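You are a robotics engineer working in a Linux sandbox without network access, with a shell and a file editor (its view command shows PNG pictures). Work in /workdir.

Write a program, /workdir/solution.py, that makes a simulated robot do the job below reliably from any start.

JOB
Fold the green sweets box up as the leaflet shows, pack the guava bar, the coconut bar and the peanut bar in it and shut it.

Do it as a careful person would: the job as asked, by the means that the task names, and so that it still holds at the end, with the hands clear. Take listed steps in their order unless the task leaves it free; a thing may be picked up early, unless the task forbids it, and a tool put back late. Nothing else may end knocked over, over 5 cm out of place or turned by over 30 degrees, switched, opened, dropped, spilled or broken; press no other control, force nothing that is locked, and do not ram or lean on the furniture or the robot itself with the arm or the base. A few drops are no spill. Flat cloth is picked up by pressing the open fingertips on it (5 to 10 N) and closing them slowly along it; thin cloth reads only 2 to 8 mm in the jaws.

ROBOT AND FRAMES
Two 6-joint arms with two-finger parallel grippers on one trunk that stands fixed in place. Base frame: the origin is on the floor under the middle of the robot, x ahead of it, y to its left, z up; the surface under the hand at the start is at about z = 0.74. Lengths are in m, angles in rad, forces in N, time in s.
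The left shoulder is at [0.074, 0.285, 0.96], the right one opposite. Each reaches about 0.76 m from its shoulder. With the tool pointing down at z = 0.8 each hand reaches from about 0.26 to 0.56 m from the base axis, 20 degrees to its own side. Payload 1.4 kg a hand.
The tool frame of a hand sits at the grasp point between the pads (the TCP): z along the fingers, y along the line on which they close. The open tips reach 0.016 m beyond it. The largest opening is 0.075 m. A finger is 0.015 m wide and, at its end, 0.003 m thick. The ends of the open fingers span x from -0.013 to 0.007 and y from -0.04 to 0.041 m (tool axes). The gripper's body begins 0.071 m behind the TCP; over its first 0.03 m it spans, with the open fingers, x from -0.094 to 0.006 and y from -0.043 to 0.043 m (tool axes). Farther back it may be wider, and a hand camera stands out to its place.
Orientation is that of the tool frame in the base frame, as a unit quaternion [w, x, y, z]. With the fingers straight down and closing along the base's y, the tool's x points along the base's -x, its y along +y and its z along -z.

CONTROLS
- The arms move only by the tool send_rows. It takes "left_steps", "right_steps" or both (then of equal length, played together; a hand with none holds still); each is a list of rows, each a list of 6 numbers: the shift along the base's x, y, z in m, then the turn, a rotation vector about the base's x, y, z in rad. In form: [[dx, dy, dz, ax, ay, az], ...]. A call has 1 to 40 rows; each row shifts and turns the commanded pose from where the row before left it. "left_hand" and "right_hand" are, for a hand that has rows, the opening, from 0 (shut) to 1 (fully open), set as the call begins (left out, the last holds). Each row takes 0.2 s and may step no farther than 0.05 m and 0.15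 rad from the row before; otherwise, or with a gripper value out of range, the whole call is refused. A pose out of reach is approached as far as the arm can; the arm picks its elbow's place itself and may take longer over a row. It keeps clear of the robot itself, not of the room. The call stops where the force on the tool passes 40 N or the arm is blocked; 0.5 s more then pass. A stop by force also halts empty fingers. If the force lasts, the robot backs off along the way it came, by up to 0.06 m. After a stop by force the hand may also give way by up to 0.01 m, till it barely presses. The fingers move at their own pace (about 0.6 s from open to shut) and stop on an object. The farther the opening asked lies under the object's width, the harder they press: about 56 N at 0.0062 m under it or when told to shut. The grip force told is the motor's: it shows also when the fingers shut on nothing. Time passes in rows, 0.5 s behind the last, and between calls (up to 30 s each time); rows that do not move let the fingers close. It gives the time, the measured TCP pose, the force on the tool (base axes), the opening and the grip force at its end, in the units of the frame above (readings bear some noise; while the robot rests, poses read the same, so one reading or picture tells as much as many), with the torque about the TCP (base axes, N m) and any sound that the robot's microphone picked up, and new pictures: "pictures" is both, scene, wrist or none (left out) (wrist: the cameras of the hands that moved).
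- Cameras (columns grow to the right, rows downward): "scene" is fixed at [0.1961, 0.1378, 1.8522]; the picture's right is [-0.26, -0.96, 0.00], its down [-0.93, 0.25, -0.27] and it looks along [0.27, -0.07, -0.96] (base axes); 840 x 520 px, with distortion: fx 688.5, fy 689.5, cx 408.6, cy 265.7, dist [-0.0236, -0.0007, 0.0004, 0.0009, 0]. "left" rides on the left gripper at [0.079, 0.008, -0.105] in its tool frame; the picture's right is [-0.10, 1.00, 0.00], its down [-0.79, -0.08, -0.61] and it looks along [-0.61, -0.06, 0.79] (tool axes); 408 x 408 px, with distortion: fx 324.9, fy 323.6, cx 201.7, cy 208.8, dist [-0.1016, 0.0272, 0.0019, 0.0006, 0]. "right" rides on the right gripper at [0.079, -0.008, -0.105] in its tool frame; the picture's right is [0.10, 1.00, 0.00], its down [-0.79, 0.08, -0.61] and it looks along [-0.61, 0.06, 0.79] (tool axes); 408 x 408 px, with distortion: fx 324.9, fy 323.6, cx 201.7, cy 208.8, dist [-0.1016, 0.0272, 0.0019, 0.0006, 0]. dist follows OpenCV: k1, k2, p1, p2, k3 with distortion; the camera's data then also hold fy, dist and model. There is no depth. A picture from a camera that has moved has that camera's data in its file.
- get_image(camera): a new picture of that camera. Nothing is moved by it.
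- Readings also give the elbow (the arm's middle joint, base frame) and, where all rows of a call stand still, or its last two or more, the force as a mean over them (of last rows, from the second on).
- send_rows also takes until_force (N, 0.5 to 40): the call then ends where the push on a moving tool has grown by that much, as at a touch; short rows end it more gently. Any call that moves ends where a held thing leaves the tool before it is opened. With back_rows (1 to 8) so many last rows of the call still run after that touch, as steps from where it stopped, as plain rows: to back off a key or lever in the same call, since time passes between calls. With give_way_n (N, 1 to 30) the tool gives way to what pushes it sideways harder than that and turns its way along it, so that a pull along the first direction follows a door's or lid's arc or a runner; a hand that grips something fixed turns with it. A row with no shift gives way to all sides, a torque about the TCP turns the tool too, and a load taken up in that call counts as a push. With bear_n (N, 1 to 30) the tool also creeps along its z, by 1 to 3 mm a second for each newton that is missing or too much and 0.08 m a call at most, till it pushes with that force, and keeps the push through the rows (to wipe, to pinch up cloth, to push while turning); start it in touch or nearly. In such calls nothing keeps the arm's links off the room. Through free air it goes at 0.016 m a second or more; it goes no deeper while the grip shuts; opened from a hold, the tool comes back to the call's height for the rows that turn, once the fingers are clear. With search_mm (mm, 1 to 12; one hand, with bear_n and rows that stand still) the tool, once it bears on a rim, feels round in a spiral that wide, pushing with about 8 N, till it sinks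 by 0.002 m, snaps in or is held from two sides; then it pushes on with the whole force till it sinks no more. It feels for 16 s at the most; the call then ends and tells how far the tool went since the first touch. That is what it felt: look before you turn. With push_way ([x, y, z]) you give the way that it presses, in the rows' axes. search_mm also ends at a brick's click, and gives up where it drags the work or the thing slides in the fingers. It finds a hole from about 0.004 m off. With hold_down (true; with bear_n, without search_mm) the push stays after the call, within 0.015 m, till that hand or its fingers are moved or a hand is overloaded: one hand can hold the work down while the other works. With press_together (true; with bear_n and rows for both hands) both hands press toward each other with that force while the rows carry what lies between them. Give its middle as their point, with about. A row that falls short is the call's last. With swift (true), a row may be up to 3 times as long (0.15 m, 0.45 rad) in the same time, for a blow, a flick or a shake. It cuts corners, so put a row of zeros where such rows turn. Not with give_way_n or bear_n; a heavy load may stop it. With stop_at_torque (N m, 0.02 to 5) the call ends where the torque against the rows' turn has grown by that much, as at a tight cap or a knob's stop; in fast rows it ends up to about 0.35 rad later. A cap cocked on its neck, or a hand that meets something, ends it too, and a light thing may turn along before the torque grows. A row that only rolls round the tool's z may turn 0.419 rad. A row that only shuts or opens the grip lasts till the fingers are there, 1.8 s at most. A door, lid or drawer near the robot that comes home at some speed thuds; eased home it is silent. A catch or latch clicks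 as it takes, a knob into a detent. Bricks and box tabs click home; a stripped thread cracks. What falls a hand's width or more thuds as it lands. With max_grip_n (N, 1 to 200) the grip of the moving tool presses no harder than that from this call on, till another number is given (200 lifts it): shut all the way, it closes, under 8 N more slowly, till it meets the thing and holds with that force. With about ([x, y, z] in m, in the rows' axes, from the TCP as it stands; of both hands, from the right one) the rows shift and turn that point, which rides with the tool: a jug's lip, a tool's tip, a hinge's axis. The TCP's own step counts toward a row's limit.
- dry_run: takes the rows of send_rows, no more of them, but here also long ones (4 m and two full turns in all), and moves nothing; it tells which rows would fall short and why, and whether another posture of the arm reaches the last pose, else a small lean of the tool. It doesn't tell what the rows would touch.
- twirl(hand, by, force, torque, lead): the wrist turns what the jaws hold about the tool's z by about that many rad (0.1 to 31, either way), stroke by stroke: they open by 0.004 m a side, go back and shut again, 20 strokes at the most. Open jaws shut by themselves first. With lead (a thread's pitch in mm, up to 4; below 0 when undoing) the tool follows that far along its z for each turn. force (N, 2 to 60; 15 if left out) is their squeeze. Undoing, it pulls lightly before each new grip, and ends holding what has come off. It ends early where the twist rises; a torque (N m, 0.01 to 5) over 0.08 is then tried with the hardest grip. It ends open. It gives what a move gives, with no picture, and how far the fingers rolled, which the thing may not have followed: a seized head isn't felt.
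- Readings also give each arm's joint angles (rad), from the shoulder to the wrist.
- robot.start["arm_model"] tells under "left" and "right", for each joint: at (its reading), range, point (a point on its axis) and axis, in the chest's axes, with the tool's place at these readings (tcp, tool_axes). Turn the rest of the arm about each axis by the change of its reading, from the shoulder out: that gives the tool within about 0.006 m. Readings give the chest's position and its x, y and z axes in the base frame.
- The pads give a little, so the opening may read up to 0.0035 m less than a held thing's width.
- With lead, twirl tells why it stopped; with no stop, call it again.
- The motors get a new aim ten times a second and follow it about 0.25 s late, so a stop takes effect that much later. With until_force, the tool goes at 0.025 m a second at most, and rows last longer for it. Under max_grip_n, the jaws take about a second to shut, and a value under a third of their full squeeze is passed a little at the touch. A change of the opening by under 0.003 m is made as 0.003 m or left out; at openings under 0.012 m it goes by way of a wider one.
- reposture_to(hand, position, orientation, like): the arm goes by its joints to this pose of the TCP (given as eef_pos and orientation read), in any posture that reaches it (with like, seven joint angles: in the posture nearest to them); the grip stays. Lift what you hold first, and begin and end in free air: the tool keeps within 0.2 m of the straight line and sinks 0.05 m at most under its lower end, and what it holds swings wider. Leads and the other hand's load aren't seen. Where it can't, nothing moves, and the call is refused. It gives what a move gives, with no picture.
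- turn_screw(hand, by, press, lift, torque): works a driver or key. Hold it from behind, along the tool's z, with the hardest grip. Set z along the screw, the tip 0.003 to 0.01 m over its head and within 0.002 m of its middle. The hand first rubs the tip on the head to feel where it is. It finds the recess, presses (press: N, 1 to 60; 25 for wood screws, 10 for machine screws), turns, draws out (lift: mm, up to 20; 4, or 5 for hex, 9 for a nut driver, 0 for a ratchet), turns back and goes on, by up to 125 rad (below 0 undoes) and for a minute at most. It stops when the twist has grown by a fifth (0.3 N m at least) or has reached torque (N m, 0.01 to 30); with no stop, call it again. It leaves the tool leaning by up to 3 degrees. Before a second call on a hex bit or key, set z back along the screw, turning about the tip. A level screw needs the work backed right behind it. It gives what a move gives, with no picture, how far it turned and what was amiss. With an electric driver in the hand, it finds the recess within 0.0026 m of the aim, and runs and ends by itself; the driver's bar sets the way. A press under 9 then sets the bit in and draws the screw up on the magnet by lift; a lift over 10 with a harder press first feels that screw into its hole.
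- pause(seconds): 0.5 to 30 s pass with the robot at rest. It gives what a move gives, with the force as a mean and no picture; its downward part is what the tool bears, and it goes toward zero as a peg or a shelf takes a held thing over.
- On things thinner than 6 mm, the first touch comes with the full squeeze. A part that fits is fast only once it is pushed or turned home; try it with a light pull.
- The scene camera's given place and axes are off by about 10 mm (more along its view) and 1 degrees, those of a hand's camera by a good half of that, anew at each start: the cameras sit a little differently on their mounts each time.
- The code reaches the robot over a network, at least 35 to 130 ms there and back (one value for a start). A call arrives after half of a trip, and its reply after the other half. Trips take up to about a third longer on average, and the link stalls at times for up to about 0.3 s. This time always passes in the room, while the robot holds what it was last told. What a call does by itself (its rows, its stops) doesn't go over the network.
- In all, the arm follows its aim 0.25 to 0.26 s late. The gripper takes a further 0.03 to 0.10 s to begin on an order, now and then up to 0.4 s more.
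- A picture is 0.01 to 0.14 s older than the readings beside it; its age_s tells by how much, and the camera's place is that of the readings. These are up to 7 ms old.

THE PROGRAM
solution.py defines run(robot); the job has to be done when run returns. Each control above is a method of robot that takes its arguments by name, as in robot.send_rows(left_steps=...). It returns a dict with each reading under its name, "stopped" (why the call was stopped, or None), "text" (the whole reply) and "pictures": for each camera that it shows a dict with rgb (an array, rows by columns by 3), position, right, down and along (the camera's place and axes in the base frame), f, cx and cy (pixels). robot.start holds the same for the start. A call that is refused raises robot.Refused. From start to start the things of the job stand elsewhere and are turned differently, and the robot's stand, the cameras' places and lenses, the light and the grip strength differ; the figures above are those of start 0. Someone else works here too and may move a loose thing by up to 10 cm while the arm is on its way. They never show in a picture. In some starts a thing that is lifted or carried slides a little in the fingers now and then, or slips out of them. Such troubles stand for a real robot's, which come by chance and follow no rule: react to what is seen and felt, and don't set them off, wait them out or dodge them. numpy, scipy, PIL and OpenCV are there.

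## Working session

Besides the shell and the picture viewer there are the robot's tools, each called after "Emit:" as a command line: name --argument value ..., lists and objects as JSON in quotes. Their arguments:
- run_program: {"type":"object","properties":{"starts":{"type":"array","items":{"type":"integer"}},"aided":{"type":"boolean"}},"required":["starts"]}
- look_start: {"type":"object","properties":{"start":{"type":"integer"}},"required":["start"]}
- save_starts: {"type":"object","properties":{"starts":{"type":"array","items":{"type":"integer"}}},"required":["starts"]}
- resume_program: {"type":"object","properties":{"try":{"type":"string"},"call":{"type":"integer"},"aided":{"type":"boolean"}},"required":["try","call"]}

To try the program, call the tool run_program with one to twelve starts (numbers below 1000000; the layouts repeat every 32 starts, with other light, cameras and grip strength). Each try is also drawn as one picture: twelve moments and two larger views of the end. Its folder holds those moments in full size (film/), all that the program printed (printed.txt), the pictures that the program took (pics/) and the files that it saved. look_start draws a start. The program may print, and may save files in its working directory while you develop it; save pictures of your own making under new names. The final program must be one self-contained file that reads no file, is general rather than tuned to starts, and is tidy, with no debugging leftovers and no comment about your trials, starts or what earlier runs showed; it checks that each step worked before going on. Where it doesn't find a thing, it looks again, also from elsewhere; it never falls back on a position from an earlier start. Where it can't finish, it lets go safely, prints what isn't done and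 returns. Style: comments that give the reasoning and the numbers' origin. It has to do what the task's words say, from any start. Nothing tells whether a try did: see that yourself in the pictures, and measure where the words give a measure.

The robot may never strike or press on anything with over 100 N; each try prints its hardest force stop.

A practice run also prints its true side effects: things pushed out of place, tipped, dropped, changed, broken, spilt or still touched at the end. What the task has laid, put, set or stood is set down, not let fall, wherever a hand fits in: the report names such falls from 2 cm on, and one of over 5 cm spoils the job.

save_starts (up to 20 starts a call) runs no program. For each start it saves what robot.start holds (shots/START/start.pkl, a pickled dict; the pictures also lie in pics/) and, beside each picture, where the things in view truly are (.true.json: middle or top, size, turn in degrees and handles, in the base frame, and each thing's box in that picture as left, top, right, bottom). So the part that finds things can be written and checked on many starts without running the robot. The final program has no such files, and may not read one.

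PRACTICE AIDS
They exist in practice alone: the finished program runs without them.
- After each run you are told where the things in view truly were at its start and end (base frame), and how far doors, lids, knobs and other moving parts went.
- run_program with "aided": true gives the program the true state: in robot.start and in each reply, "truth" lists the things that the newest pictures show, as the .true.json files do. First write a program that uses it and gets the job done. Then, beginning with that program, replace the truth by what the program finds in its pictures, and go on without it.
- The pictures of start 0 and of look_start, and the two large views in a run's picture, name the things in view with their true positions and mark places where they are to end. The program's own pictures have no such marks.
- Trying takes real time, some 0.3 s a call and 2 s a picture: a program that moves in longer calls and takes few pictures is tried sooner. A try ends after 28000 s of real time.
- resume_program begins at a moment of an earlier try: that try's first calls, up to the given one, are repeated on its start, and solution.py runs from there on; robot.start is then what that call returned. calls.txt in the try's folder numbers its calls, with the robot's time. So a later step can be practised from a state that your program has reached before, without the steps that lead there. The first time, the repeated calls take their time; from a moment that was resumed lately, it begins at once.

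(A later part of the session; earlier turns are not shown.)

Emit:
run_program --starts '[17]' --aided true

```text
start 17: the program ran to its end; ended at 78 s after 31 calls; force stops 1, the hardest at 40 N; side effects: db box is still touched; picture: runs/012_start17/film.png
truly, at the start (base frame, m): green sweets box middle [0.395, -0.019, 0.741], turned -77.0 degrees; guava bar middle [0.415, 0.344, 0.748], turned -132.0 degrees; green sweets box inside top [0.399, -0.018, 0.743], turned -77.0 degrees; coconut bar middle [0.385, -0.31, 0.748], turned 76.0 degrees; peanut bar middle [0.527, 0.275, 0.748], turned -89.0 degrees; green sweets box front wall middle [0.31, -0.039, 0.741], turned to 0.0 degrees (shut 90.0, open 0.0); green sweets box right front ear middle [0.335, -0.141, 0.741], turned to -0.0 degrees (shut 90.0, open 0.0); green sweets box left front ear middle [0.287, 0.063, 0.741], turned to -0.0 degrees (shut 90.0, open 0.0); green sweets box right outer wall middle [0.421, -0.131, 0.741], turned to -0.0 degrees (shut 90.0, open 0.0); green sweets box right wall top middle [0.429, -0.165, 0.741], turned to 0.0 degrees (shut 90.0, open 0.0); green sweets box left outer wall middle [0.369, 0.093, 0.741], turned to -0.0 degrees (shut 90.0, open 0.0); green sweets box right inner wall middle [0.437, -0.199, 0.741], turned to 0.0 degrees (shut 90.0, open 0.0); green sweets box left wall top middle [0.361, 0.127, 0.741], turned to 0.0 degrees (shut 90.0, open 0.0); green sweets box back wall middle [0.481, 0.001, 0.741], turned to -0.0 degrees (shut 90.0, open 0.0); green sweets box right back ear middle [0.503, -0.102, 0.741], turned to 0.0 degrees (shut 90.0, open 0.0); green sweets box left inner wall middle [0.354, 0.16, 0.741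], turned to 0.0 degrees (shut 90.0, open 0.0)
truly, at the end (base frame, m): green sweets box middle [0.394, 0.009, 0.741], turned -74.0 degrees; guava bar middle [0.415, 0.344, 0.748], turned -132.0 degrees; green sweets box inside top [0.397, 0.01, 0.743], turned -74.0 degrees; coconut bar middle [0.385, -0.31, 0.748], turned 76.0 degrees; peanut bar middle [0.527, 0.275, 0.748], turned -89.0 degrees; green sweets box right inner wall middle [0.444, -0.168, 0.745], turned to -0.7 degrees (shut 90.0, open 0.0); green sweets box right wall top middle [0.435, -0.135, 0.742], turned to 5.8 degrees (shut 90.0, open 0.0); green sweets box front wall middle [0.309, -0.015, 0.742], turned to 0.3 degrees (shut 90.0, open 0.0); green sweets box left outer wall middle [0.362, 0.12, 0.742], turned to 0.3 degrees (shut 90.0, open 0.0); green sweets box back wall middle [0.478, 0.034, 0.742], turned to 0.0 degrees (shut 90.0, open 0.0); green sweets box right outer wall middle [0.425, -0.101, 0.742], turned to 0.1 degrees (shut 90.0, open 0.0); green sweets box left front ear middle [0.281, 0.086, 0.742], turned to 0.3 degrees (shut 90.0, open 0.0); green sweets box right front ear middle [0.339, -0.115, 0.742], turned to 0.1 degrees (shut 90.0, open 0.0); green sweets box left back ear middle [0.448, 0.134, 0.742], turned to 0.3 degrees (shut 90.0, open 0.0); green sweets box left wall top middle [0.352, 0.153, 0.742], turned to 0.0 degrees (shut 90.0, open 0.0); green sweets box right back ear middle [0.506, -0.068, 0.742], turned to 0.1 degrees (shut 90.0, open 0.0)
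truly, parts that move: green sweets box front wall turns from 90 (shut) to 0 (open) degrees: 0 at the start, 0 to 0.3 on the way, 0.3 at the end; green sweets box right front ear turns from 90 (shut) to 0 (open) degrees: -0 at the start, -0 to 0.1 on the way, 0.1 at the end; green sweets box left front ear turns from 90 (shut) to 0 (open) degrees: -0 at the start, -0 to 0.3 on the way, 0.3 at the end; green sweets box right outer wall turns from 90 (shut) to 0 (open) degrees: -0 at the start, -0 to 3.9 on the way, 0.1 at the end; green sweets box right wall top turns from 90 (shut) to 0 (open) degrees: 0 at the start, 0 to 14.8 on the way, 5.8 at the end; green sweets box left outer wall turns from 90 (shut) to 0 (open) degrees: -0 at the start, -0 to 0.8 on the way, 0.3 at the end; green sweets box right inner wall turns from 90 (shut) to 0 (open) degrees: 0 at the start, -3 to 14.4 on the way, -0.7 at the end; green sweets box left wall top turns from 90 (shut) to 0 (open) degrees: 0 at the start, 0 to 0 on the way, 0 at the end
7 pre 215,-2,-1 g 217,-0,-1 F 8,-3,4  
8 p 215,-3,7 g 217,-0,10 F 7,-1,-1 RI3 RT3 
9 p 212,-2,22 g 214,-0,22 F 6,-1,-1 RI7 RO3 RT8 
10 p 205,-2,40 g 208,-0,40 F 5,-1,0 RI14 RO4 RT15 
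11 p 172,-3,49 g 203,-0,50 F -0,0,-0 RI-2 RT5 
12 p 166,-2,55 g 196,-0,60 F -0,1,-1 RI-2 RT5 
13 p 156,-1,70 g 184,-0,74 F 1,3,-2 RI-2 RT5 
14 p 141,-0,87 g 165,-0,90 F 1,2,-0 RI-2 RT5 
15 off 233,-1,90 g 235,-0,90 F 0,0,-1 RI-2 RT5 
17 p 216,-1,1 g 190,-0,5 F 10,1,1 RI-2 RT4 
18 p 207,4,1 g 160,-0,10 F 14,-0,2 RI-3 RT4 BOX -6 2 -0 y1 t0
19 p 194,11,2 g 130,-0,15 F 18,0,2 RI-3 RT4 BOX -19 4 -0 y2 t0
stopped: stopped in row 3 (left hand): the force on the tool passed its limit at 40 N (the readings are from after the stop); the commanded pose is now the measured one []
20 p 190,15,0 g 190,15,0 F -1,-2,-0 RT5 BOX -29 5 -0 y3 t0
21 off 200,-2,27 g 200,0,25 F -1,-3,0 RT6 BOX -29 5 -0 y3 t0
22 push 88,-5,46 g 90,-0,45 F -1,0,-0 RT6 BOX -29 5 -0 y3 t0
23 back 160,0,50 g 160,-0,45 F 0,0,0 RT6 BOX -29 5 -0 y3 t0
24 push 69,-3,49 g 70,-0,45 F 0,-4,-1 RT6 BOX -29 5 -0 y3 t0
25 back 160,-1,51 g 160,-0,45 F -1,-5,0 RT6 BOX -29 5 -0 y3 t0
26 push 49,-2,49 g 50,-0,45 F 0,-4,1 RT6 BOX -28 4 -0 y3 t0
27 back 161,-2,49 g 160,-0,45 F -2,-5,1 RT6 BOX -28 4 -0 y3 t0
28 push 30,-3,47 g 30,-0,45 F 1,-3,0 RT6 BOX -28 4 -0 y3 t0
29 back 161,-1,49 g 160,-0,45 F -1,-1,-1 RT6 BOX -28 5 -0 y3 t0
31 later RT6 BOX -28 5 -0 y3 t0
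```

```bash
cd /workdir && ls -la . src dev runs v | head -120 && wc -l src/* dev/*
```

```text
.:
total 64
drwxr-xr-x  9 agent agent  4096 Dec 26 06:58 .
drwxr-xr-x 22 root  root   4096 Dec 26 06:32 ..
drwxr-xr-x  2 agent agent  4096 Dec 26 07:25 dev
-rw-r--r--  1 agent agent  1011 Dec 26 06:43 geo0.py
drwxr-xr-x  2 agent agent  4096 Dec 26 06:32 pics
drwxr-xr-x 14 agent agent  4096 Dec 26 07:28 runs
drwxr-xr-x 34 agent agent  4096 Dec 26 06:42 shots
-rw-r--r--  1 agent agent 24271 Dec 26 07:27 solution.py
drwxr-xr-x  2 agent agent  4096 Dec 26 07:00 src
drwxr-xr-x  3 agent agent  4096 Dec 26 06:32 start0
drwxr-xr-x  2 agent agent  4096 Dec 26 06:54 v

dev:
total 104
drwxr-xr-x 2 agent agent 4096 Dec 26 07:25 .
drwxr-xr-x 9 agent agent 4096 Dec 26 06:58 ..
-rw-r--r-- 1 agent agent 2667 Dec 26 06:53 ba0.py
-rw-r--r-- 1 agent agent  491 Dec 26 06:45 base.py
-rw-r--r-- 1 agent agent 1738 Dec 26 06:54 bk.py
-rw-r--r-- 1 agent agent  372 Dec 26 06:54 cal0.py
-rw-r--r-- 1 agent agent 1965 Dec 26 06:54 cal1.py
-rw-r--r-- 1 agent agent 1990 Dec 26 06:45 e1.py
-rw-r--r-- 1 agent agent  608 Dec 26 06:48 e2.py
-rw-r--r-- 1 agent agent 1409 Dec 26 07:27 e3.py
-rw-r--r-- 1 agent agent 1846 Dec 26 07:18 e4.py
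-rw-r--r-- 1 agent agent 4159 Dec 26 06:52 fit0.py
-rw-r--r-- 1 agent agent  719 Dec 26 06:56 fr0.py
-rw-r--r-- 1 agent agent 1247 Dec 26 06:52 kin.py
-rw-r--r-- 1 agent agent  259 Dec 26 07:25 ld.py
-rw-r--r-- 1 agent agent 1127 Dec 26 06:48 mini.py
-rw-r--r-- 1 agent agent  102 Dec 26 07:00 mk.sh
-rw-r--r-- 1 agent agent  709 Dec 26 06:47 mont.py
-rw-r--r-- 1 agent agent 1382 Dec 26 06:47 rect0.py
-rw-r--r-- 1 agent agent  782 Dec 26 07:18 st0.py
-rw-r--r-- 1 agent agent  683 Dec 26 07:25 st1.py
-rw-r--r-- 1 agent agent 1068 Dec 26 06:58 tcal.py
-rw-r--r-- 1 agent agent 1458 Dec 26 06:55 tip0.py
-rw-r--r-- 1 agent agent  696 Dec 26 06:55 tip1.py
-rw-r--r-- 1 agent agent 3327 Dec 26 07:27 xp.py

runs:
total 56
drwxr-xr-x 14 agent agent 4096 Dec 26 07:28 .
drwxr-xr-x  9 agent agent 4096 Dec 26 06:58 ..
drwxr-xr-x  4 agent agent 4096 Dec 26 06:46 003_start17
drwxr-xr-x  4 agent agent 4096 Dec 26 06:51 004_start15
drwxr-xr-x  4 agent agent 4096 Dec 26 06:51 004_start17
drwxr-xr-x  4 agent agent 4096 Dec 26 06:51 004_start30
drwxr-xr-x  4 agent agent 4096 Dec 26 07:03 005_start17
drwxr-xr-x  4 agent agent 4096 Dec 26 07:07 006_start17
drwxr-xr-x  4 agent agent 4096 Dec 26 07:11 007_start17
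drwxr-xr-x  4 agent agent 4096 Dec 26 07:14 008_start17
drwxr-xr-x  4 agent agent 4096 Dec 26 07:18 009_start17
drwxr-xr-x  4 agent agent 4096 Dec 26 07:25 010_start17
drwxr-xr-x  4 agent agent 4096 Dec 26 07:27 011_start17
drwxr-xr-x  4 agent agent 4096 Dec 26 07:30 012_start17

src:
total 40
drwxr-xr-x 2 agent agent 4096 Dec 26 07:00 .
drwxr-xr-x 9 agent agent 4096 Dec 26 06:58 ..
-rw-r--r-- 1 agent agent 1478 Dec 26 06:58 10_math.py
-rw-r--r-- 1 agent agent 4942 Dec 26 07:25 20_arm.py
-rw-r--r-- 1 agent agent 8544 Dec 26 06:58 30_see.py
-rw-r--r-- 1 agent agent 4571 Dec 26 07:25 40_move.py

v:
total 126904
drwxr-xr-x 2 agent agent     4096 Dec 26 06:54 .
drwxr-xr-x 9 agent agent     4096 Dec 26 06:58 ..
-rw-r--r-- 1 agent agent   457599 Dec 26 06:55 a.png
-rw-r--r-- 1 agent agent  5160128 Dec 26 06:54 avg.npy
-rw-r--r-- 1 agent agent      768 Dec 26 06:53 half.npy
-rw-r--r-- 1 agent agent  1174639 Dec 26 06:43 leaf.png
-rw-r--r-- 1 agent agent  3119580 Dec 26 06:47 m.png
-rw-r--r-- 1 agent agent  4775929 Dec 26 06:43 m0.png
-rw-r--r-- 1 agent agent  4844202 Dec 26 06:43 m1.png
-rw-r--r-- 1 agent agent  4836190 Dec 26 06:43 m2.png
-rw-r--r-- 1 agent agent  4913806 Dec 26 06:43 m3.png
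-rw-r--r-- 1 agent agent   622316 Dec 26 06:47 r0.png
-rw-r--r-- 1 agent agent 54331117 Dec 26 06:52 views.pkl
-rw-r--r-- 1 agent agent 45688554 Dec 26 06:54 views2.pkl
   62 src/10_math.py
   99 src/20_arm.py
  170 src/30_see.py
   89 src/40_move.py
   43 dev/ba0.py
   10 dev/base.py
   35 dev/bk.py
   10 dev/cal0.py
   33 dev/cal1.py
   36 dev/e1.py
   12 dev/e2.py
   22 dev/e3.py
   36 dev/e4.py
   67 dev/fit0.py
   10 dev/fr0.py
   25 dev/kin.py
    4 dev/ld.py
   20 dev/mini.py
    1 dev/mk.sh
   13 dev/mont.py
   27 dev/rect0.py
   13 dev/st0.py
   12 dev/st1.py
   19 dev/tcal.py
   28 dev/tip0.py
   10 dev/tip1.py
   47 dev/xp.py
  953 total
```

```bash
cd /workdir && cat src/10_math.py src/20_arm.py src/40_move.py
```

```text
import cv2
import numpy as np
from scipy import ndimage
from scipy.optimize import least_squares
from scipy.spatial.transform import Rotation

HANDS = ("left", "right")
TABLE = 0.74                        # height of the table's top, from the task's sheet
MM = 1e-3
UP = np.array([0.0, 0.0, 1.0])
DOWN = np.diag([-1.0, 1.0, -1.0])   # the tool with its fingers down, closing along y


class Trouble(Exception):
    """A step did not work and cannot be put right."""


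# ---------------------------------------------------------------- small geometry

def vec(*values):
    return np.array(values, float)


def unit(v):
    return v / np.linalg.norm(v)


def cross(a, b):
    return np.stack([a[..., 1] * b[..., 2] - a[..., 2] * b[..., 1],
                     a[..., 2] * b[..., 0] - a[..., 0] * b[..., 2],
                     a[..., 0] * b[..., 1] - a[..., 1] * b[..., 0]], -1)


def turn(rotvec):
    return cv2.Rodrigues(np.asarray(rotvec, float))[0]


def turn_of(matrix):
    return Rotation.from_matrix(matrix).as_rotvec()


def rot_x(degrees):
    return turn([np.radians(degrees), 0, 0])


def rot_y(degrees):
    return turn([0, np.radians(degrees), 0])


def rot_z(degrees):
    return turn([0, 0, np.radians(degrees)])


def wrap(degrees):
    return (degrees + 180) % 360 - 180


def blend(a, b, share):
    """The pose that lies this share of the way from pose a to pose b."""
    return a[0] + (b[0] - a[0]) * share, turn(turn_of(b[1] @ a[1].T) * share) @ a[1]


# ---------------------------------------------------------------- the arms

TIP = vec(0, 0, 0.016)              # the middle between the fingers' ends, in the tool frame


class Arm:
    """One arm's kinematics, with the errors between its motors' readings and its real pose.

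    Poses are (place of the fingertips, tool axes). Calibration fills in `offset`, `sag` and `mount`.
    """

    JOINTS = [0, 1, 3, 4, 5, 6]     # the third of the seven readings is no joint on this robot
    # A joint trails its command by friction over stiffness (rad), as measured in free air.
    FRICTION = vec(4, 14, 10, 6, 9, 8) * 1e-3
    STIFFNESS = vec(80, 80, 80, 10, 10, 10)     # N m per rad, from pressing on the table

    def __init__(self, name, start):
        model, chest = start["arm_model"][name], vec(*start["chest position"])
        self.name = name
        self.side = 1 if name == "left" else -1
        self.zero = np.array(model["at"])[self.JOINTS]
        self.limits = np.array(model["range"])[self.JOINTS]
        self.points = np.array(model["point"])[self.JOINTS] + chest
        self.axes = np.array([unit(a) for a in np.array(model["axis"])[self.JOINTS]])
        self.tcp = np.array(model["tcp"]) + chest
        self.tool = Rotation.from_matrix(np.array(model["tool_axes"]).T).as_matrix()
        self.offset = np.zeros(6)
        self.sag = vec(0, 2, 1, 12, 6, 0) * 1e-3    # rad per N m of the arm's own weight
        self.mount = np.zeros(6)                    # shift and turn of the camera on its bracket
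        self.read(start)
        self.command = self.q.copy()                # what the motors were last told
        self.goal = self.q.copy()                   # where they were meant to get by that
        self.lead = np.zeros(6)                     # the share of the command that beats friction
        self.bias = np.zeros(6)                     # the share that beats a steady load
        self.push = np.zeros(3)                     # the force that the fingertips are to exert
        picture = start["pictures"][name]
        place, axes = self.chain(self.q)[:2]
        self.bracket = (axes.T @ (picture["position"] - place), axes.T @ camera_axes(picture))

    def read(self, reply):
        self.q = np.array(reply[self.name + "_joint angles"])[self.JOINTS]
        self.width = reply[self.name + "_gripper_width"]
        self.force = vec(*reply[self.name + "_ft_force"])

    def chain(self, q):
        """TCP, tool axes, and each joint's point and axis, for an ideal arm."""
        rotation, shift, points, axes = np.eye(3), np.zeros(3), [], []
        for axis, point, angle in zip(self.axes, self.points, q - self.zero):
            points.append(rotation @ point + shift)
            axes.append(rotation @ axis)
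            step = turn(axis * angle)
            shift = shift + rotation @ (point - step @ point)
            rotation = rotation @ step
        return rotation @ self.tcp + shift, rotation @ self.tool, np.array(points), np.array(axes)

    def weight(self, q):
        """Torque of the arm's own weight at each joint, from rough link masses (kg)."""
        place, tool, points, axes = self.chain(q)
        masses = vec(0, 1.2, 1.0, 0.4, 0.35, 0.6)
        middles = np.array([points[0], (points[1] + points[2]) / 2, (points[2] + points[3]) / 2,
                            points[4], points[5], place + tool @ vec(-0.044, 0, -0.1)])
        beyond = np.cumsum(masses[::-1])[::-1, None]
        lever = np.cumsum((masses[:, None] * middles)[::-1], 0)[::-1] - beyond * points
        return (cross(lever, -9.81 * UP) * axes).sum(1)

    def real(self, q):
        return self.chain(q + self.offset + self.sag * self.weight(q))

    def pose(self, q=None):
        place, tool = self.real(self.q if q is None else q)[:2]
        return place + tool @ TIP, tool

    def camera(self, q=None):
        place, tool = self.real(self.q if q is None else q)[:2]
        return (place + tool @ (self.bracket[0] + self.mount[:3]),
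                tool @ turn(self.mount[3:]) @ self.bracket[1])

    def jacobian(self, q):
        place, tool, points, axes = self.real(q)
        tip = place + tool @ TIP
        return tip, tool, np.vstack([cross(axes, tip - points).T, axes.T])

    def solve(self, pose, q):
        """The readings at which the hand really has this pose; None if there are none near q."""
        q = q.copy()
        for _ in range(30):
            tip, tool, jacobian = self.jacobian(q)
            miss = np.r_[pose[0] - tip, turn_of(pose[1] @ tool.T)]
            if np.abs(miss).max() < 1e-4:
                return q
            step = np.linalg.solve(jacobian.T @ jacobian + 1e-5 * np.eye(6), jacobian.T @ miss)
            q += step * min(1, 0.4 / np.abs(step).max())
        return None

    def margin(self, q):
        """How far the tightest joint is from its end (rad)."""
        return np.minimum(q - self.limits[:, 0], self.limits[:, 1] - q).min()


# ---------------------------------------------------------------- moving

class Rig:
    """Both arms: turns wanted real poses into rows, and keeps the readings."""

    def __init__(self, robot):
        self.robot = robot
        self.left, self.right = self.arms = [Arm(name, robot.start) for name in HANDS]
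        self.reply = robot.start

    def take(self, reply):
        self.reply = reply
        for arm in self.arms:
            arm.read(reply)
        return reply

    def path(self, arm, poses, step):
        """Joint readings along straight lines through the poses, `step` m a row at most."""
        q, push, out = arm.goal, arm.push, []
        here = arm.pose(q)
        for pose in poses:
            wanted = np.asarray(pose[2], float) if len(pose) > 2 else np.zeros(3)
            # A row may turn 0.15 rad; slow moves turn more slowly in proportion.
            swing = np.linalg.norm(turn_of(pose[1] @ here[1].T)) / min(0.11, step * 12)
            count = max(1, int(np.ceil(max(np.linalg.norm(pose[0] - here[0]) / step, swing,
                                           np.linalg.norm(wanted - push) / 4))))
            for i in range(count):
                q = arm.solve(blend(here, pose, (i + 1) / count), q)
                if q is None or arm.margin(q) < 0.03:
                    raise Trouble(f"the {arm.name} hand cannot reach {pose[0].round(3)} {q}")
                out.append((q, push + (wanted - push) * (i + 1) / count))
            here, push = pose, wanted
        return out

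    def rows(self, arm, goals):
        rows, before = [], arm.chain(arm.command)[:2]
        for q, push in goals:
            # Friction is met by leading each joint in the way that it is going.
            arm.lead = np.clip(arm.lead + 1.5 * (q - arm.goal), -arm.FRICTION, arm.FRICTION)
            arm.goal, arm.push, arm.command = q, push, q + arm.lead + arm.bias
            if push.any():
                arm.command += arm.jacobian(q)[2][:3].T @ push / arm.STIFFNESS
            now = arm.chain(arm.command)[:2]
            rows.append(np.r_[now[0] - before[0], turn_of(now[1] @ before[1].T)])
            before = now
        return rows

    def play(self, goals, openings=None, pictures=None, **options):
        """Run lists of joint goals (by arm) together; the shorter list waits at its end."""
        count = max(len(g) for g in goals.values())
        rows = {arm: self.rows(arm, g + g[-1:] * (count - len(g))) for arm, g in goals.items()}
        steps = {arm: [] for arm in goals}
        for i in range(count):
            parts = max(max(np.linalg.norm(r[i][:3]) / 0.048, np.linalg.norm(r[i][3:]) / 0.145) for r in rows.values())
            parts = max(1, int(np.ceil(parts)))
            for arm in goals:
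                steps[arm] += [(rows[arm][i] / parts).tolist()] * parts
        count = len(next(iter(steps.values())))
        for first in range(0, count, 40):
            call = {arm.name + "_steps": s[first:first + 40] for arm, s in steps.items()}
            call.update({arm.name + "_hand": float(np.clip(w / 0.075, 0, 1)) for arm, w in (openings or {}).items()})
            if pictures and first + 40 >= count:
                call["pictures"] = pictures
            reply = self.take(self.robot.send_rows(**call, **options))
            if reply["stopped"] or "short by" in reply["text"]:
                # The robot has dropped the rest of the command; start again from where the arms are.
                for arm in goals:
                    arm.goal, arm.command, arm.lead = arm.q.copy(), arm.q.copy(), np.zeros(6)
                    arm.push = np.zeros(3)
                print("stopped:", reply["stopped"], [l for l in reply["text"].split("\n") if "short by" in l])
                return False
        return True

    def move(self, arm, *poses, step=0.035, opening=None, wait=0, pictures=None, **options):
        goals = self.path(arm, poses, step) or [(arm.goal, arm.push)]
        return self.play({arm: goals + goals[-1:] * wait}, None if opening is None else {arm: opening},
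                         pictures, **options)

    def settle(self, arm, within=0.001, tries=3):
        """Take out what the hand is off its goal, by correcting the command."""
        for _ in range(tries):
            if np.linalg.norm(arm.pose()[0] - arm.pose(arm.goal)[0]) < within:
                break
            miss = arm.goal - arm.q
            arm.bias = arm.bias + 0.8 * miss
            arm.lead = np.clip(arm.lead + miss, -arm.FRICTION, arm.FRICTION)
            self.play({arm: [(arm.goal, arm.push)]})
```

```bash
cd /workdir && cat src/30_see.py; cat dev/xp.py; cat dev/mk.sh
```

```text
# ---------------------------------------------------------------- cameras

def camera_axes(picture):
    axes = np.array([picture["right"], picture["down"], picture["along"]]).T
    return Rotation.from_matrix(axes).as_matrix()


def project(points, picture, camera):
    """Pixels of points seen from camera = (place, axes); far outside for points that are out of view."""
    local = (points - camera[0]) @ camera[1]
    depth = np.maximum(local[..., 2], 1e-3)
    x, y = local[..., 0] / depth, local[..., 1] / depth
    k1, k2, p1, p2, k3 = picture["dist"]
    r = np.minimum(x * x + y * y, 2.0)
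    gain = 1 + r * (k1 + r * (k2 + r * k3))
    u = picture["f"] * (x * gain + 2 * p1 * x * y + p2 * (r + 2 * x * x)) + picture["cx"]
    v = picture["fy"] * (y * gain + p1 * (r + 2 * y * y) + 2 * p2 * x * y) + picture["cy"]
    return np.stack([u, v], -1)


def sample(image, pixels):
    pixels = np.clip(pixels, -1e4, 1e4).astype(np.float32)
    return cv2.remap(image, pixels[..., 0], pixels[..., 1], cv2.INTER_LINEAR)


def is_green(rgb):
    red, green = rgb[..., 0], rgb[..., 1]
    return (green > 1.2 * red + 3) & (green > 40)


def is_table(rgb):
    red, green = rgb[..., 0], rgb[..., 1]
    return (red > 0.85 * green) & (red > 85)


# The flat blank's outline for x >= 0 (mm; origin in the middle of the floor panel, y toward the lid),
# measured in hand-camera pictures.
HALF = MM * np.array([
    (0, -108.6), (5.4, -109.9), (9.6, -114), (11, -119.4), (81.3, -119.4), (81.3, -117.3), (107.5, -115.6),
    (132.5, -101.6), (132.5, -63), (131, -59), (131, -57.9), (149, -57.9), (149, -53.8), (214.6, -50.7),
    (214.6, 50.7), (149, 53.8), (149, 57.9), (131, 57.9), (131, 59), (132.5, 63), (132.5, 101.6),
    (107.5, 115.6), (81.3, 117.3), (81.3, 120), (73.5, 120), (73.9, 121.9), (88.9, 127), (102, 136.6),
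    (116.4, 153.8), (126, 169.2), (126, 203.9), (72.5, 222.9), (72.5, 231), (67.3, 231), (67.3, 268.5),
    (64.4, 275.4), (60.2, 280.8), (54.5, 284.3), (48, 286.3), (0, 286.3)])
OUTLINE = np.vstack([HALF, HALF[-2:0:-1] * [-1, 1]])
CARD = 0.003                        # the card's thickness


def outline_points():
    """Points every 3 mm along the outline, clear of its corners, with their outward normals."""
    points, normals = [], []
    for a, b in zip(OUTLINE, np.roll(OUTLINE, -1, 0)):
        length = np.linalg.norm(b - a)
        along = (b - a) / length
        for s in np.arange(0.003, length - 0.002, 0.003):
            points.append([*(a + along * s), 0])
            normals.append([along[1], -along[0], 0])
    return np.array(points), np.array(normals)


RIM, RIM_NORMALS = outline_points()


def find_edges(picture, pixels, normals, reach):
    """Along each normal, within `reach` pixels, the steepest step from green card to bare table."""
    steps = np.arange(-reach - 4, reach + 4.1, 0.5)
    profile = sample(picture["rgb"].astype(np.float32), pixels[:, None] + normals[:, None] * steps[:, None])
    gap = 6
    crossing = is_green(profile)[:, :-2 * gap] & is_table(profile)[:, 2 * gap:]
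    slope = ndimage.gaussian_filter1d(profile[..., 0], 1.5, axis=1, order=1)[:, gap:-gap]
    score = np.where(crossing, slope, -1)
    best, rows = score.argmax(1), np.arange(len(pixels))
    found = (score[rows, best] > 3) & (best > 0) & (best < score.shape[1] - 1)
    best = np.clip(best, 1, score.shape[1] - 2)
    before, peak, after = slope[rows, best - 1], slope[rows, best], slope[rows, best + 1]
    fine = np.clip(0.5 * (before - after) / (before - 2 * peak + after - 1e-6), -1, 1)
    return found, pixels + normals * (steps[gap:-gap][best] + 0.5 * fine)[:, None]


def fit_flat(picture, camera, reaches=(40, 25, 15, 8, 4, 3)):
    """The camera's pose in the flat blank's frame, from a guess, and how well it is known.

    Returns (camera, square root of the information on its shift and turn), or None.
    """
    for reach in reaches:
        # Of a cut edge that faces the camera the foot borders on the table, of the others the top.
        facing = ((camera[0] - RIM) * RIM_NORMALS).sum(1) > 0
        points = RIM + np.where(facing, 0, CARD)[:, None] * UP
        pixels = project(points, picture, camera)
        along = project(points + cross(UP, RIM_NORMALS) * MM, picture, camera) - pixels
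        normals = along[:, ::-1] * [1, -1] / (np.linalg.norm(along, axis=1)[:, None] + 1e-9)
        outward = project(points + RIM_NORMALS * MM, picture, camera) - pixels
        normals *= np.sign((normals * outward).sum(1))[:, None]
        found, edges = find_edges(picture, pixels, normals, reach)
        if found.sum() < 50:
            return None

        def moved(x, start=camera):
            return start[0] + x[:3], turn(x[3:]) @ start[1]

        def misses(x):
            off = ((project(points[found], picture, moved(x)) - edges[found]) * normals[found]).sum(1)
            return np.r_[off, x[:3] * 8 * reach, x[3:] * 2.5 * reach]

        fit = least_squares(misses, np.zeros(6), loss="soft_l1", f_scale=max(0.5, reach / 8))
        camera = moved(fit.x)
    if np.median(np.abs(fit.fun)) > 0.5:
        return None
    return camera, np.linalg.inv(fit.jac.T @ fit.jac) * 0.5 ** 2


def find_fingertips(pictures):
    """Pixels of the two open fingers' ends. They are dark in every picture; the ground behind changes."""
    stack = np.array([p["rgb"].max(2) for p in pictures], np.float32)
    image = cv2.GaussianBlur(np.percentile(stack, 75, axis=0), (0, 0), 0.6)
    tips, zoom = [], 4
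    for column in (63, 245):        # windows round where the nominal bracket puts the tips
        window = cv2.resize(image[135:245, column:column + 90], None, fx=zoom, fy=zoom)
        dark, light = np.percentile(window[-60:], 15), np.median(window[:100])
        for _ in range(2):
            labels = cv2.connectedComponents((window < (dark + light) / 2).astype(np.uint8))[1]
            rows, columns = np.nonzero(labels == np.bincount(labels[-1])[1:].argmax() + 1)
            top = rows.min()
            middle = columns[rows <= top + 3 * zoom].mean()
            light = np.median(window[max(0, top - 5 * zoom):top - 2 * zoom, int(middle) - 8:int(middle) + 8])
        tips.append((column + (middle + 0.5) / zoom - 0.5, 135 + top / zoom - 0.5))
    return np.array(tips)


# The corners of the open fingertips that the camera sees, from the gripper's given sizes (tool frame).
SEEN_TIPS = np.array([(0.006, -0.0392, 0.016), (0.006, 0.0392, 0.016)])


def calibrate(arms, views, tips, blank):
    """Fit both arms' errors and the blank's place (x, y, turn in degrees) to views of the flat blank.

    views: (arm, readings, picture, camera in the blank's frame, its covariance); tips: pixels by hand.
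    """
    sag = {arm.name: arm.sag.copy() for arm in arms}
    # What the model leaves unexplained: about 1 mm at the fingertips and 0.2 degrees.
    whiten = []
    for arm, q, _, camera, covariance in views:
        lever = camera[1] @ arm.bracket[1].T @ (arm.bracket[0] - TIP)
        spread = np.diag([0.0008] * 3 + [0.003] * 3)
        spread[:3, 3:] = cross(np.eye(3), lever).T * 0.003
        whiten.append(np.linalg.inv(np.linalg.cholesky(covariance + spread @ spread.T)))

    def misses(x):
        out = []
        for arm, part in zip(arms, x[3:].reshape(-1, 18)):
            arm.mount, arm.offset, arm.sag = part[:6], part[6:12], sag[arm.name] + part[12:]
            # The sheet's figures: brackets within 6 mm and 0.6 degrees, hands within a few degrees.
            out += [part[:3] / 0.005, part[3:6] / 0.008, part[6:12] / vec(.02, .04, .04, .06, .025, .025),
                    part[12:] / vec(1e-4, .002, .002, .006, .006, 1e-4)]
            picture = next(v[2] for v in views if v[0] is arm)
            camera = (arm.bracket[0] + part[:3], turn(part[3:6]) @ arm.bracket[1])
            out.append((project(SEEN_TIPS, picture, camera) - tips[arm.name]).ravel() / 0.7)
        origin, axes = vec(x[0], x[1], TABLE), turn([0, 0, x[2]])
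        for (arm, q, _, camera, _), weights in zip(views, whiten):
            place, looks = arm.camera(q)
            out.append(weights @ np.r_[axes.T @ (place - origin) - camera[0],
                                       turn_of(axes.T @ looks @ camera[1].T)])
        return np.concatenate(out)

    guess = np.r_[blank[0], blank[1], np.radians(blank[2]), np.zeros(18 * len(arms))]
    fit = least_squares(misses, guess, loss="soft_l1", f_scale=2.0, x_scale=0.01)
    left_over = misses(fit.x)[-6 * len(views):]
    return vec(fit.x[0], fit.x[1], np.degrees(fit.x[2])), np.sqrt(np.mean(left_over ** 2))


import pickle, time
np.set_printoptions(suppress=True,precision=1,linewidth=200)
CAL={17:{'left': [[-0.00199, 0.00347, 0.00966, -0.00053, -0.00562, 0.00351], [-0.00639, -0.01762, 0.00164, -0.02271, -0.00391, 0.02237], [-0.0, 0.00152, 0.00112, 0.0152, 0.00798, -0.0]], 'right': [[0.00343, 0.00224, -0.00776, 0.00439, 0.0055, -0.00245], [0.00751, -0.02182, 0.00795, -0.03875, 0.02392, -0.01006], [-0.0, 0.00126, 0.00085, 0.01179, 0.0071, 0.0]]}}
SHORT={'front wall':'F','back wall':'B','lid':'L','tuck flap':'T','right outer wall':'RO','right wall top':'RT','right inner wall':'RI','left outer wall':'LO','left wall top':'LT','left inner wall':'LI','right front ear':'RFE','left front ear':'LFE','right back ear':'RBE','left back ear':'LBE','right lid wing':'RW','left lid wing':'LW'}
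def angles(r): return {SHORT[t['name'][17:]]:t['now'] for t in r.get('truth',[]) if 'now' in t}
class X(Rig):
    def __init__(s,robot,start=17):
        Rig.__init__(s,robot); s.n=0; s.log=[]
        for a in s.arms: a.mount,a.offset,a.sag=map(np.array,CAL[start][a.name])
        s.box=None; s.upd(robot.start)
    def take(s,r):
        s.n+=1; r['cmd']={a.name:a.command.copy() for a in s.arms}; r['goal']={a.name:a.goal.copy() for a in s.arms}; s.log.append(r); return Rig.take(s,r)
    def upd(s,r):
        for t in r.get('truth',[]):
            if t['name']=='green sweets box': s.box=vec(*t['centre'][:2],t['yaw']); s.tilt=t['tilt']
    def P(s,x,y,z,R,F=(0,0,0)): 
        B=rot_z(s.box[2]); return vec(s.box[0],s.box[1],TABLE)+B@vec(x,y,z)*MM, B@R, B@vec(*F)
    def loc(s,p): return rot_z(s.box[2]).T@(p-vec(s.box[0],s.box[1],TABLE))/MM
    def say(s,tag,a=None,upd=False):
        A={k:round(v) for k,v in angles(s.reply).items() if abs(v)>.7}
        b=[(t['centre'],t['yaw'],t['tilt']) for t in s.reply.get('truth',[]) if t['name']=='green sweets box']
        snd=[l for l in s.reply['text'].split('\n') if 'sound' in l or 'click' in l or 'hear' in l]
        print(s.n,tag,*([s.loc(a.pose()[0]),'g',s.loc(a.pose(a.goal)[0]),'F',rot_z(s.box[2]).T@a.force] if a else []),A,*(b[0] if b else []),*snd)
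        if upd: s.upd(s.reply)
    def save(s): pickle.dump(s.log,open('log.pkl','wb'))
def tool(yaw=0,pitch=0,roll=0):
    """body side of the fin toward yaw; pitch>0: fingers point toward the body side; roll>0: fingers point to the left of it"""
    return rot_z(yaw)@rot_x(roll)@rot_y(-pitch)@DOWN
def run(robot):
    x=X(robot)
    try: exp(x)
    finally: x.save()
def say(s,tag,a=None,upd=False):
    A=' '.join(f'{k}{v:.0f}' for k,v in sorted(angles(s.reply).items()) if abs(v)>1.5)
    b=[t for t in s.reply.get('truth',[]) if t['name']=='green sweets box']; bs=''
    if b:
        d=s.loc(vec(*b[0]['centre']))-[0,0,1.2]; dy=wrap(b[0]['yaw']-s.box[2])
        if np.abs(d).max()>1.4 or abs(dy)>0.5 or b[0]['tilt']: bs='BOX %.0f %.0f %.0f y%.0f t%s'%(*d,dy,b[0]['tilt'])
    snd=[l for l in s.reply['text'].split('\n') if 'sound' in l or 'click' in l or 'hear' in l]
    f=lambda v:','.join('%.0f'%u for u in v)
    print(s.n,tag,*([f(s.loc(a.pose()[0])),'g',f(s.loc(a.pose(a.goal)[0])),'F',f(rot_z(s.box[2]).T@a.force)] if a else []),A,bs,*snd)
    if upd: s.upd(s.reply)
X.say=say
def both(s,l,r,step=.005,**k):
    g={s.left:s.path(s.left,l,step),s.right:s.path(s.right,r,step)}
    return s.play(g,**k)
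X.both=both
cd /workdir; cat src/10_math.py src/20_arm.py src/30_see.py src/40_move.py dev/xp.py $1 > solution.py
```

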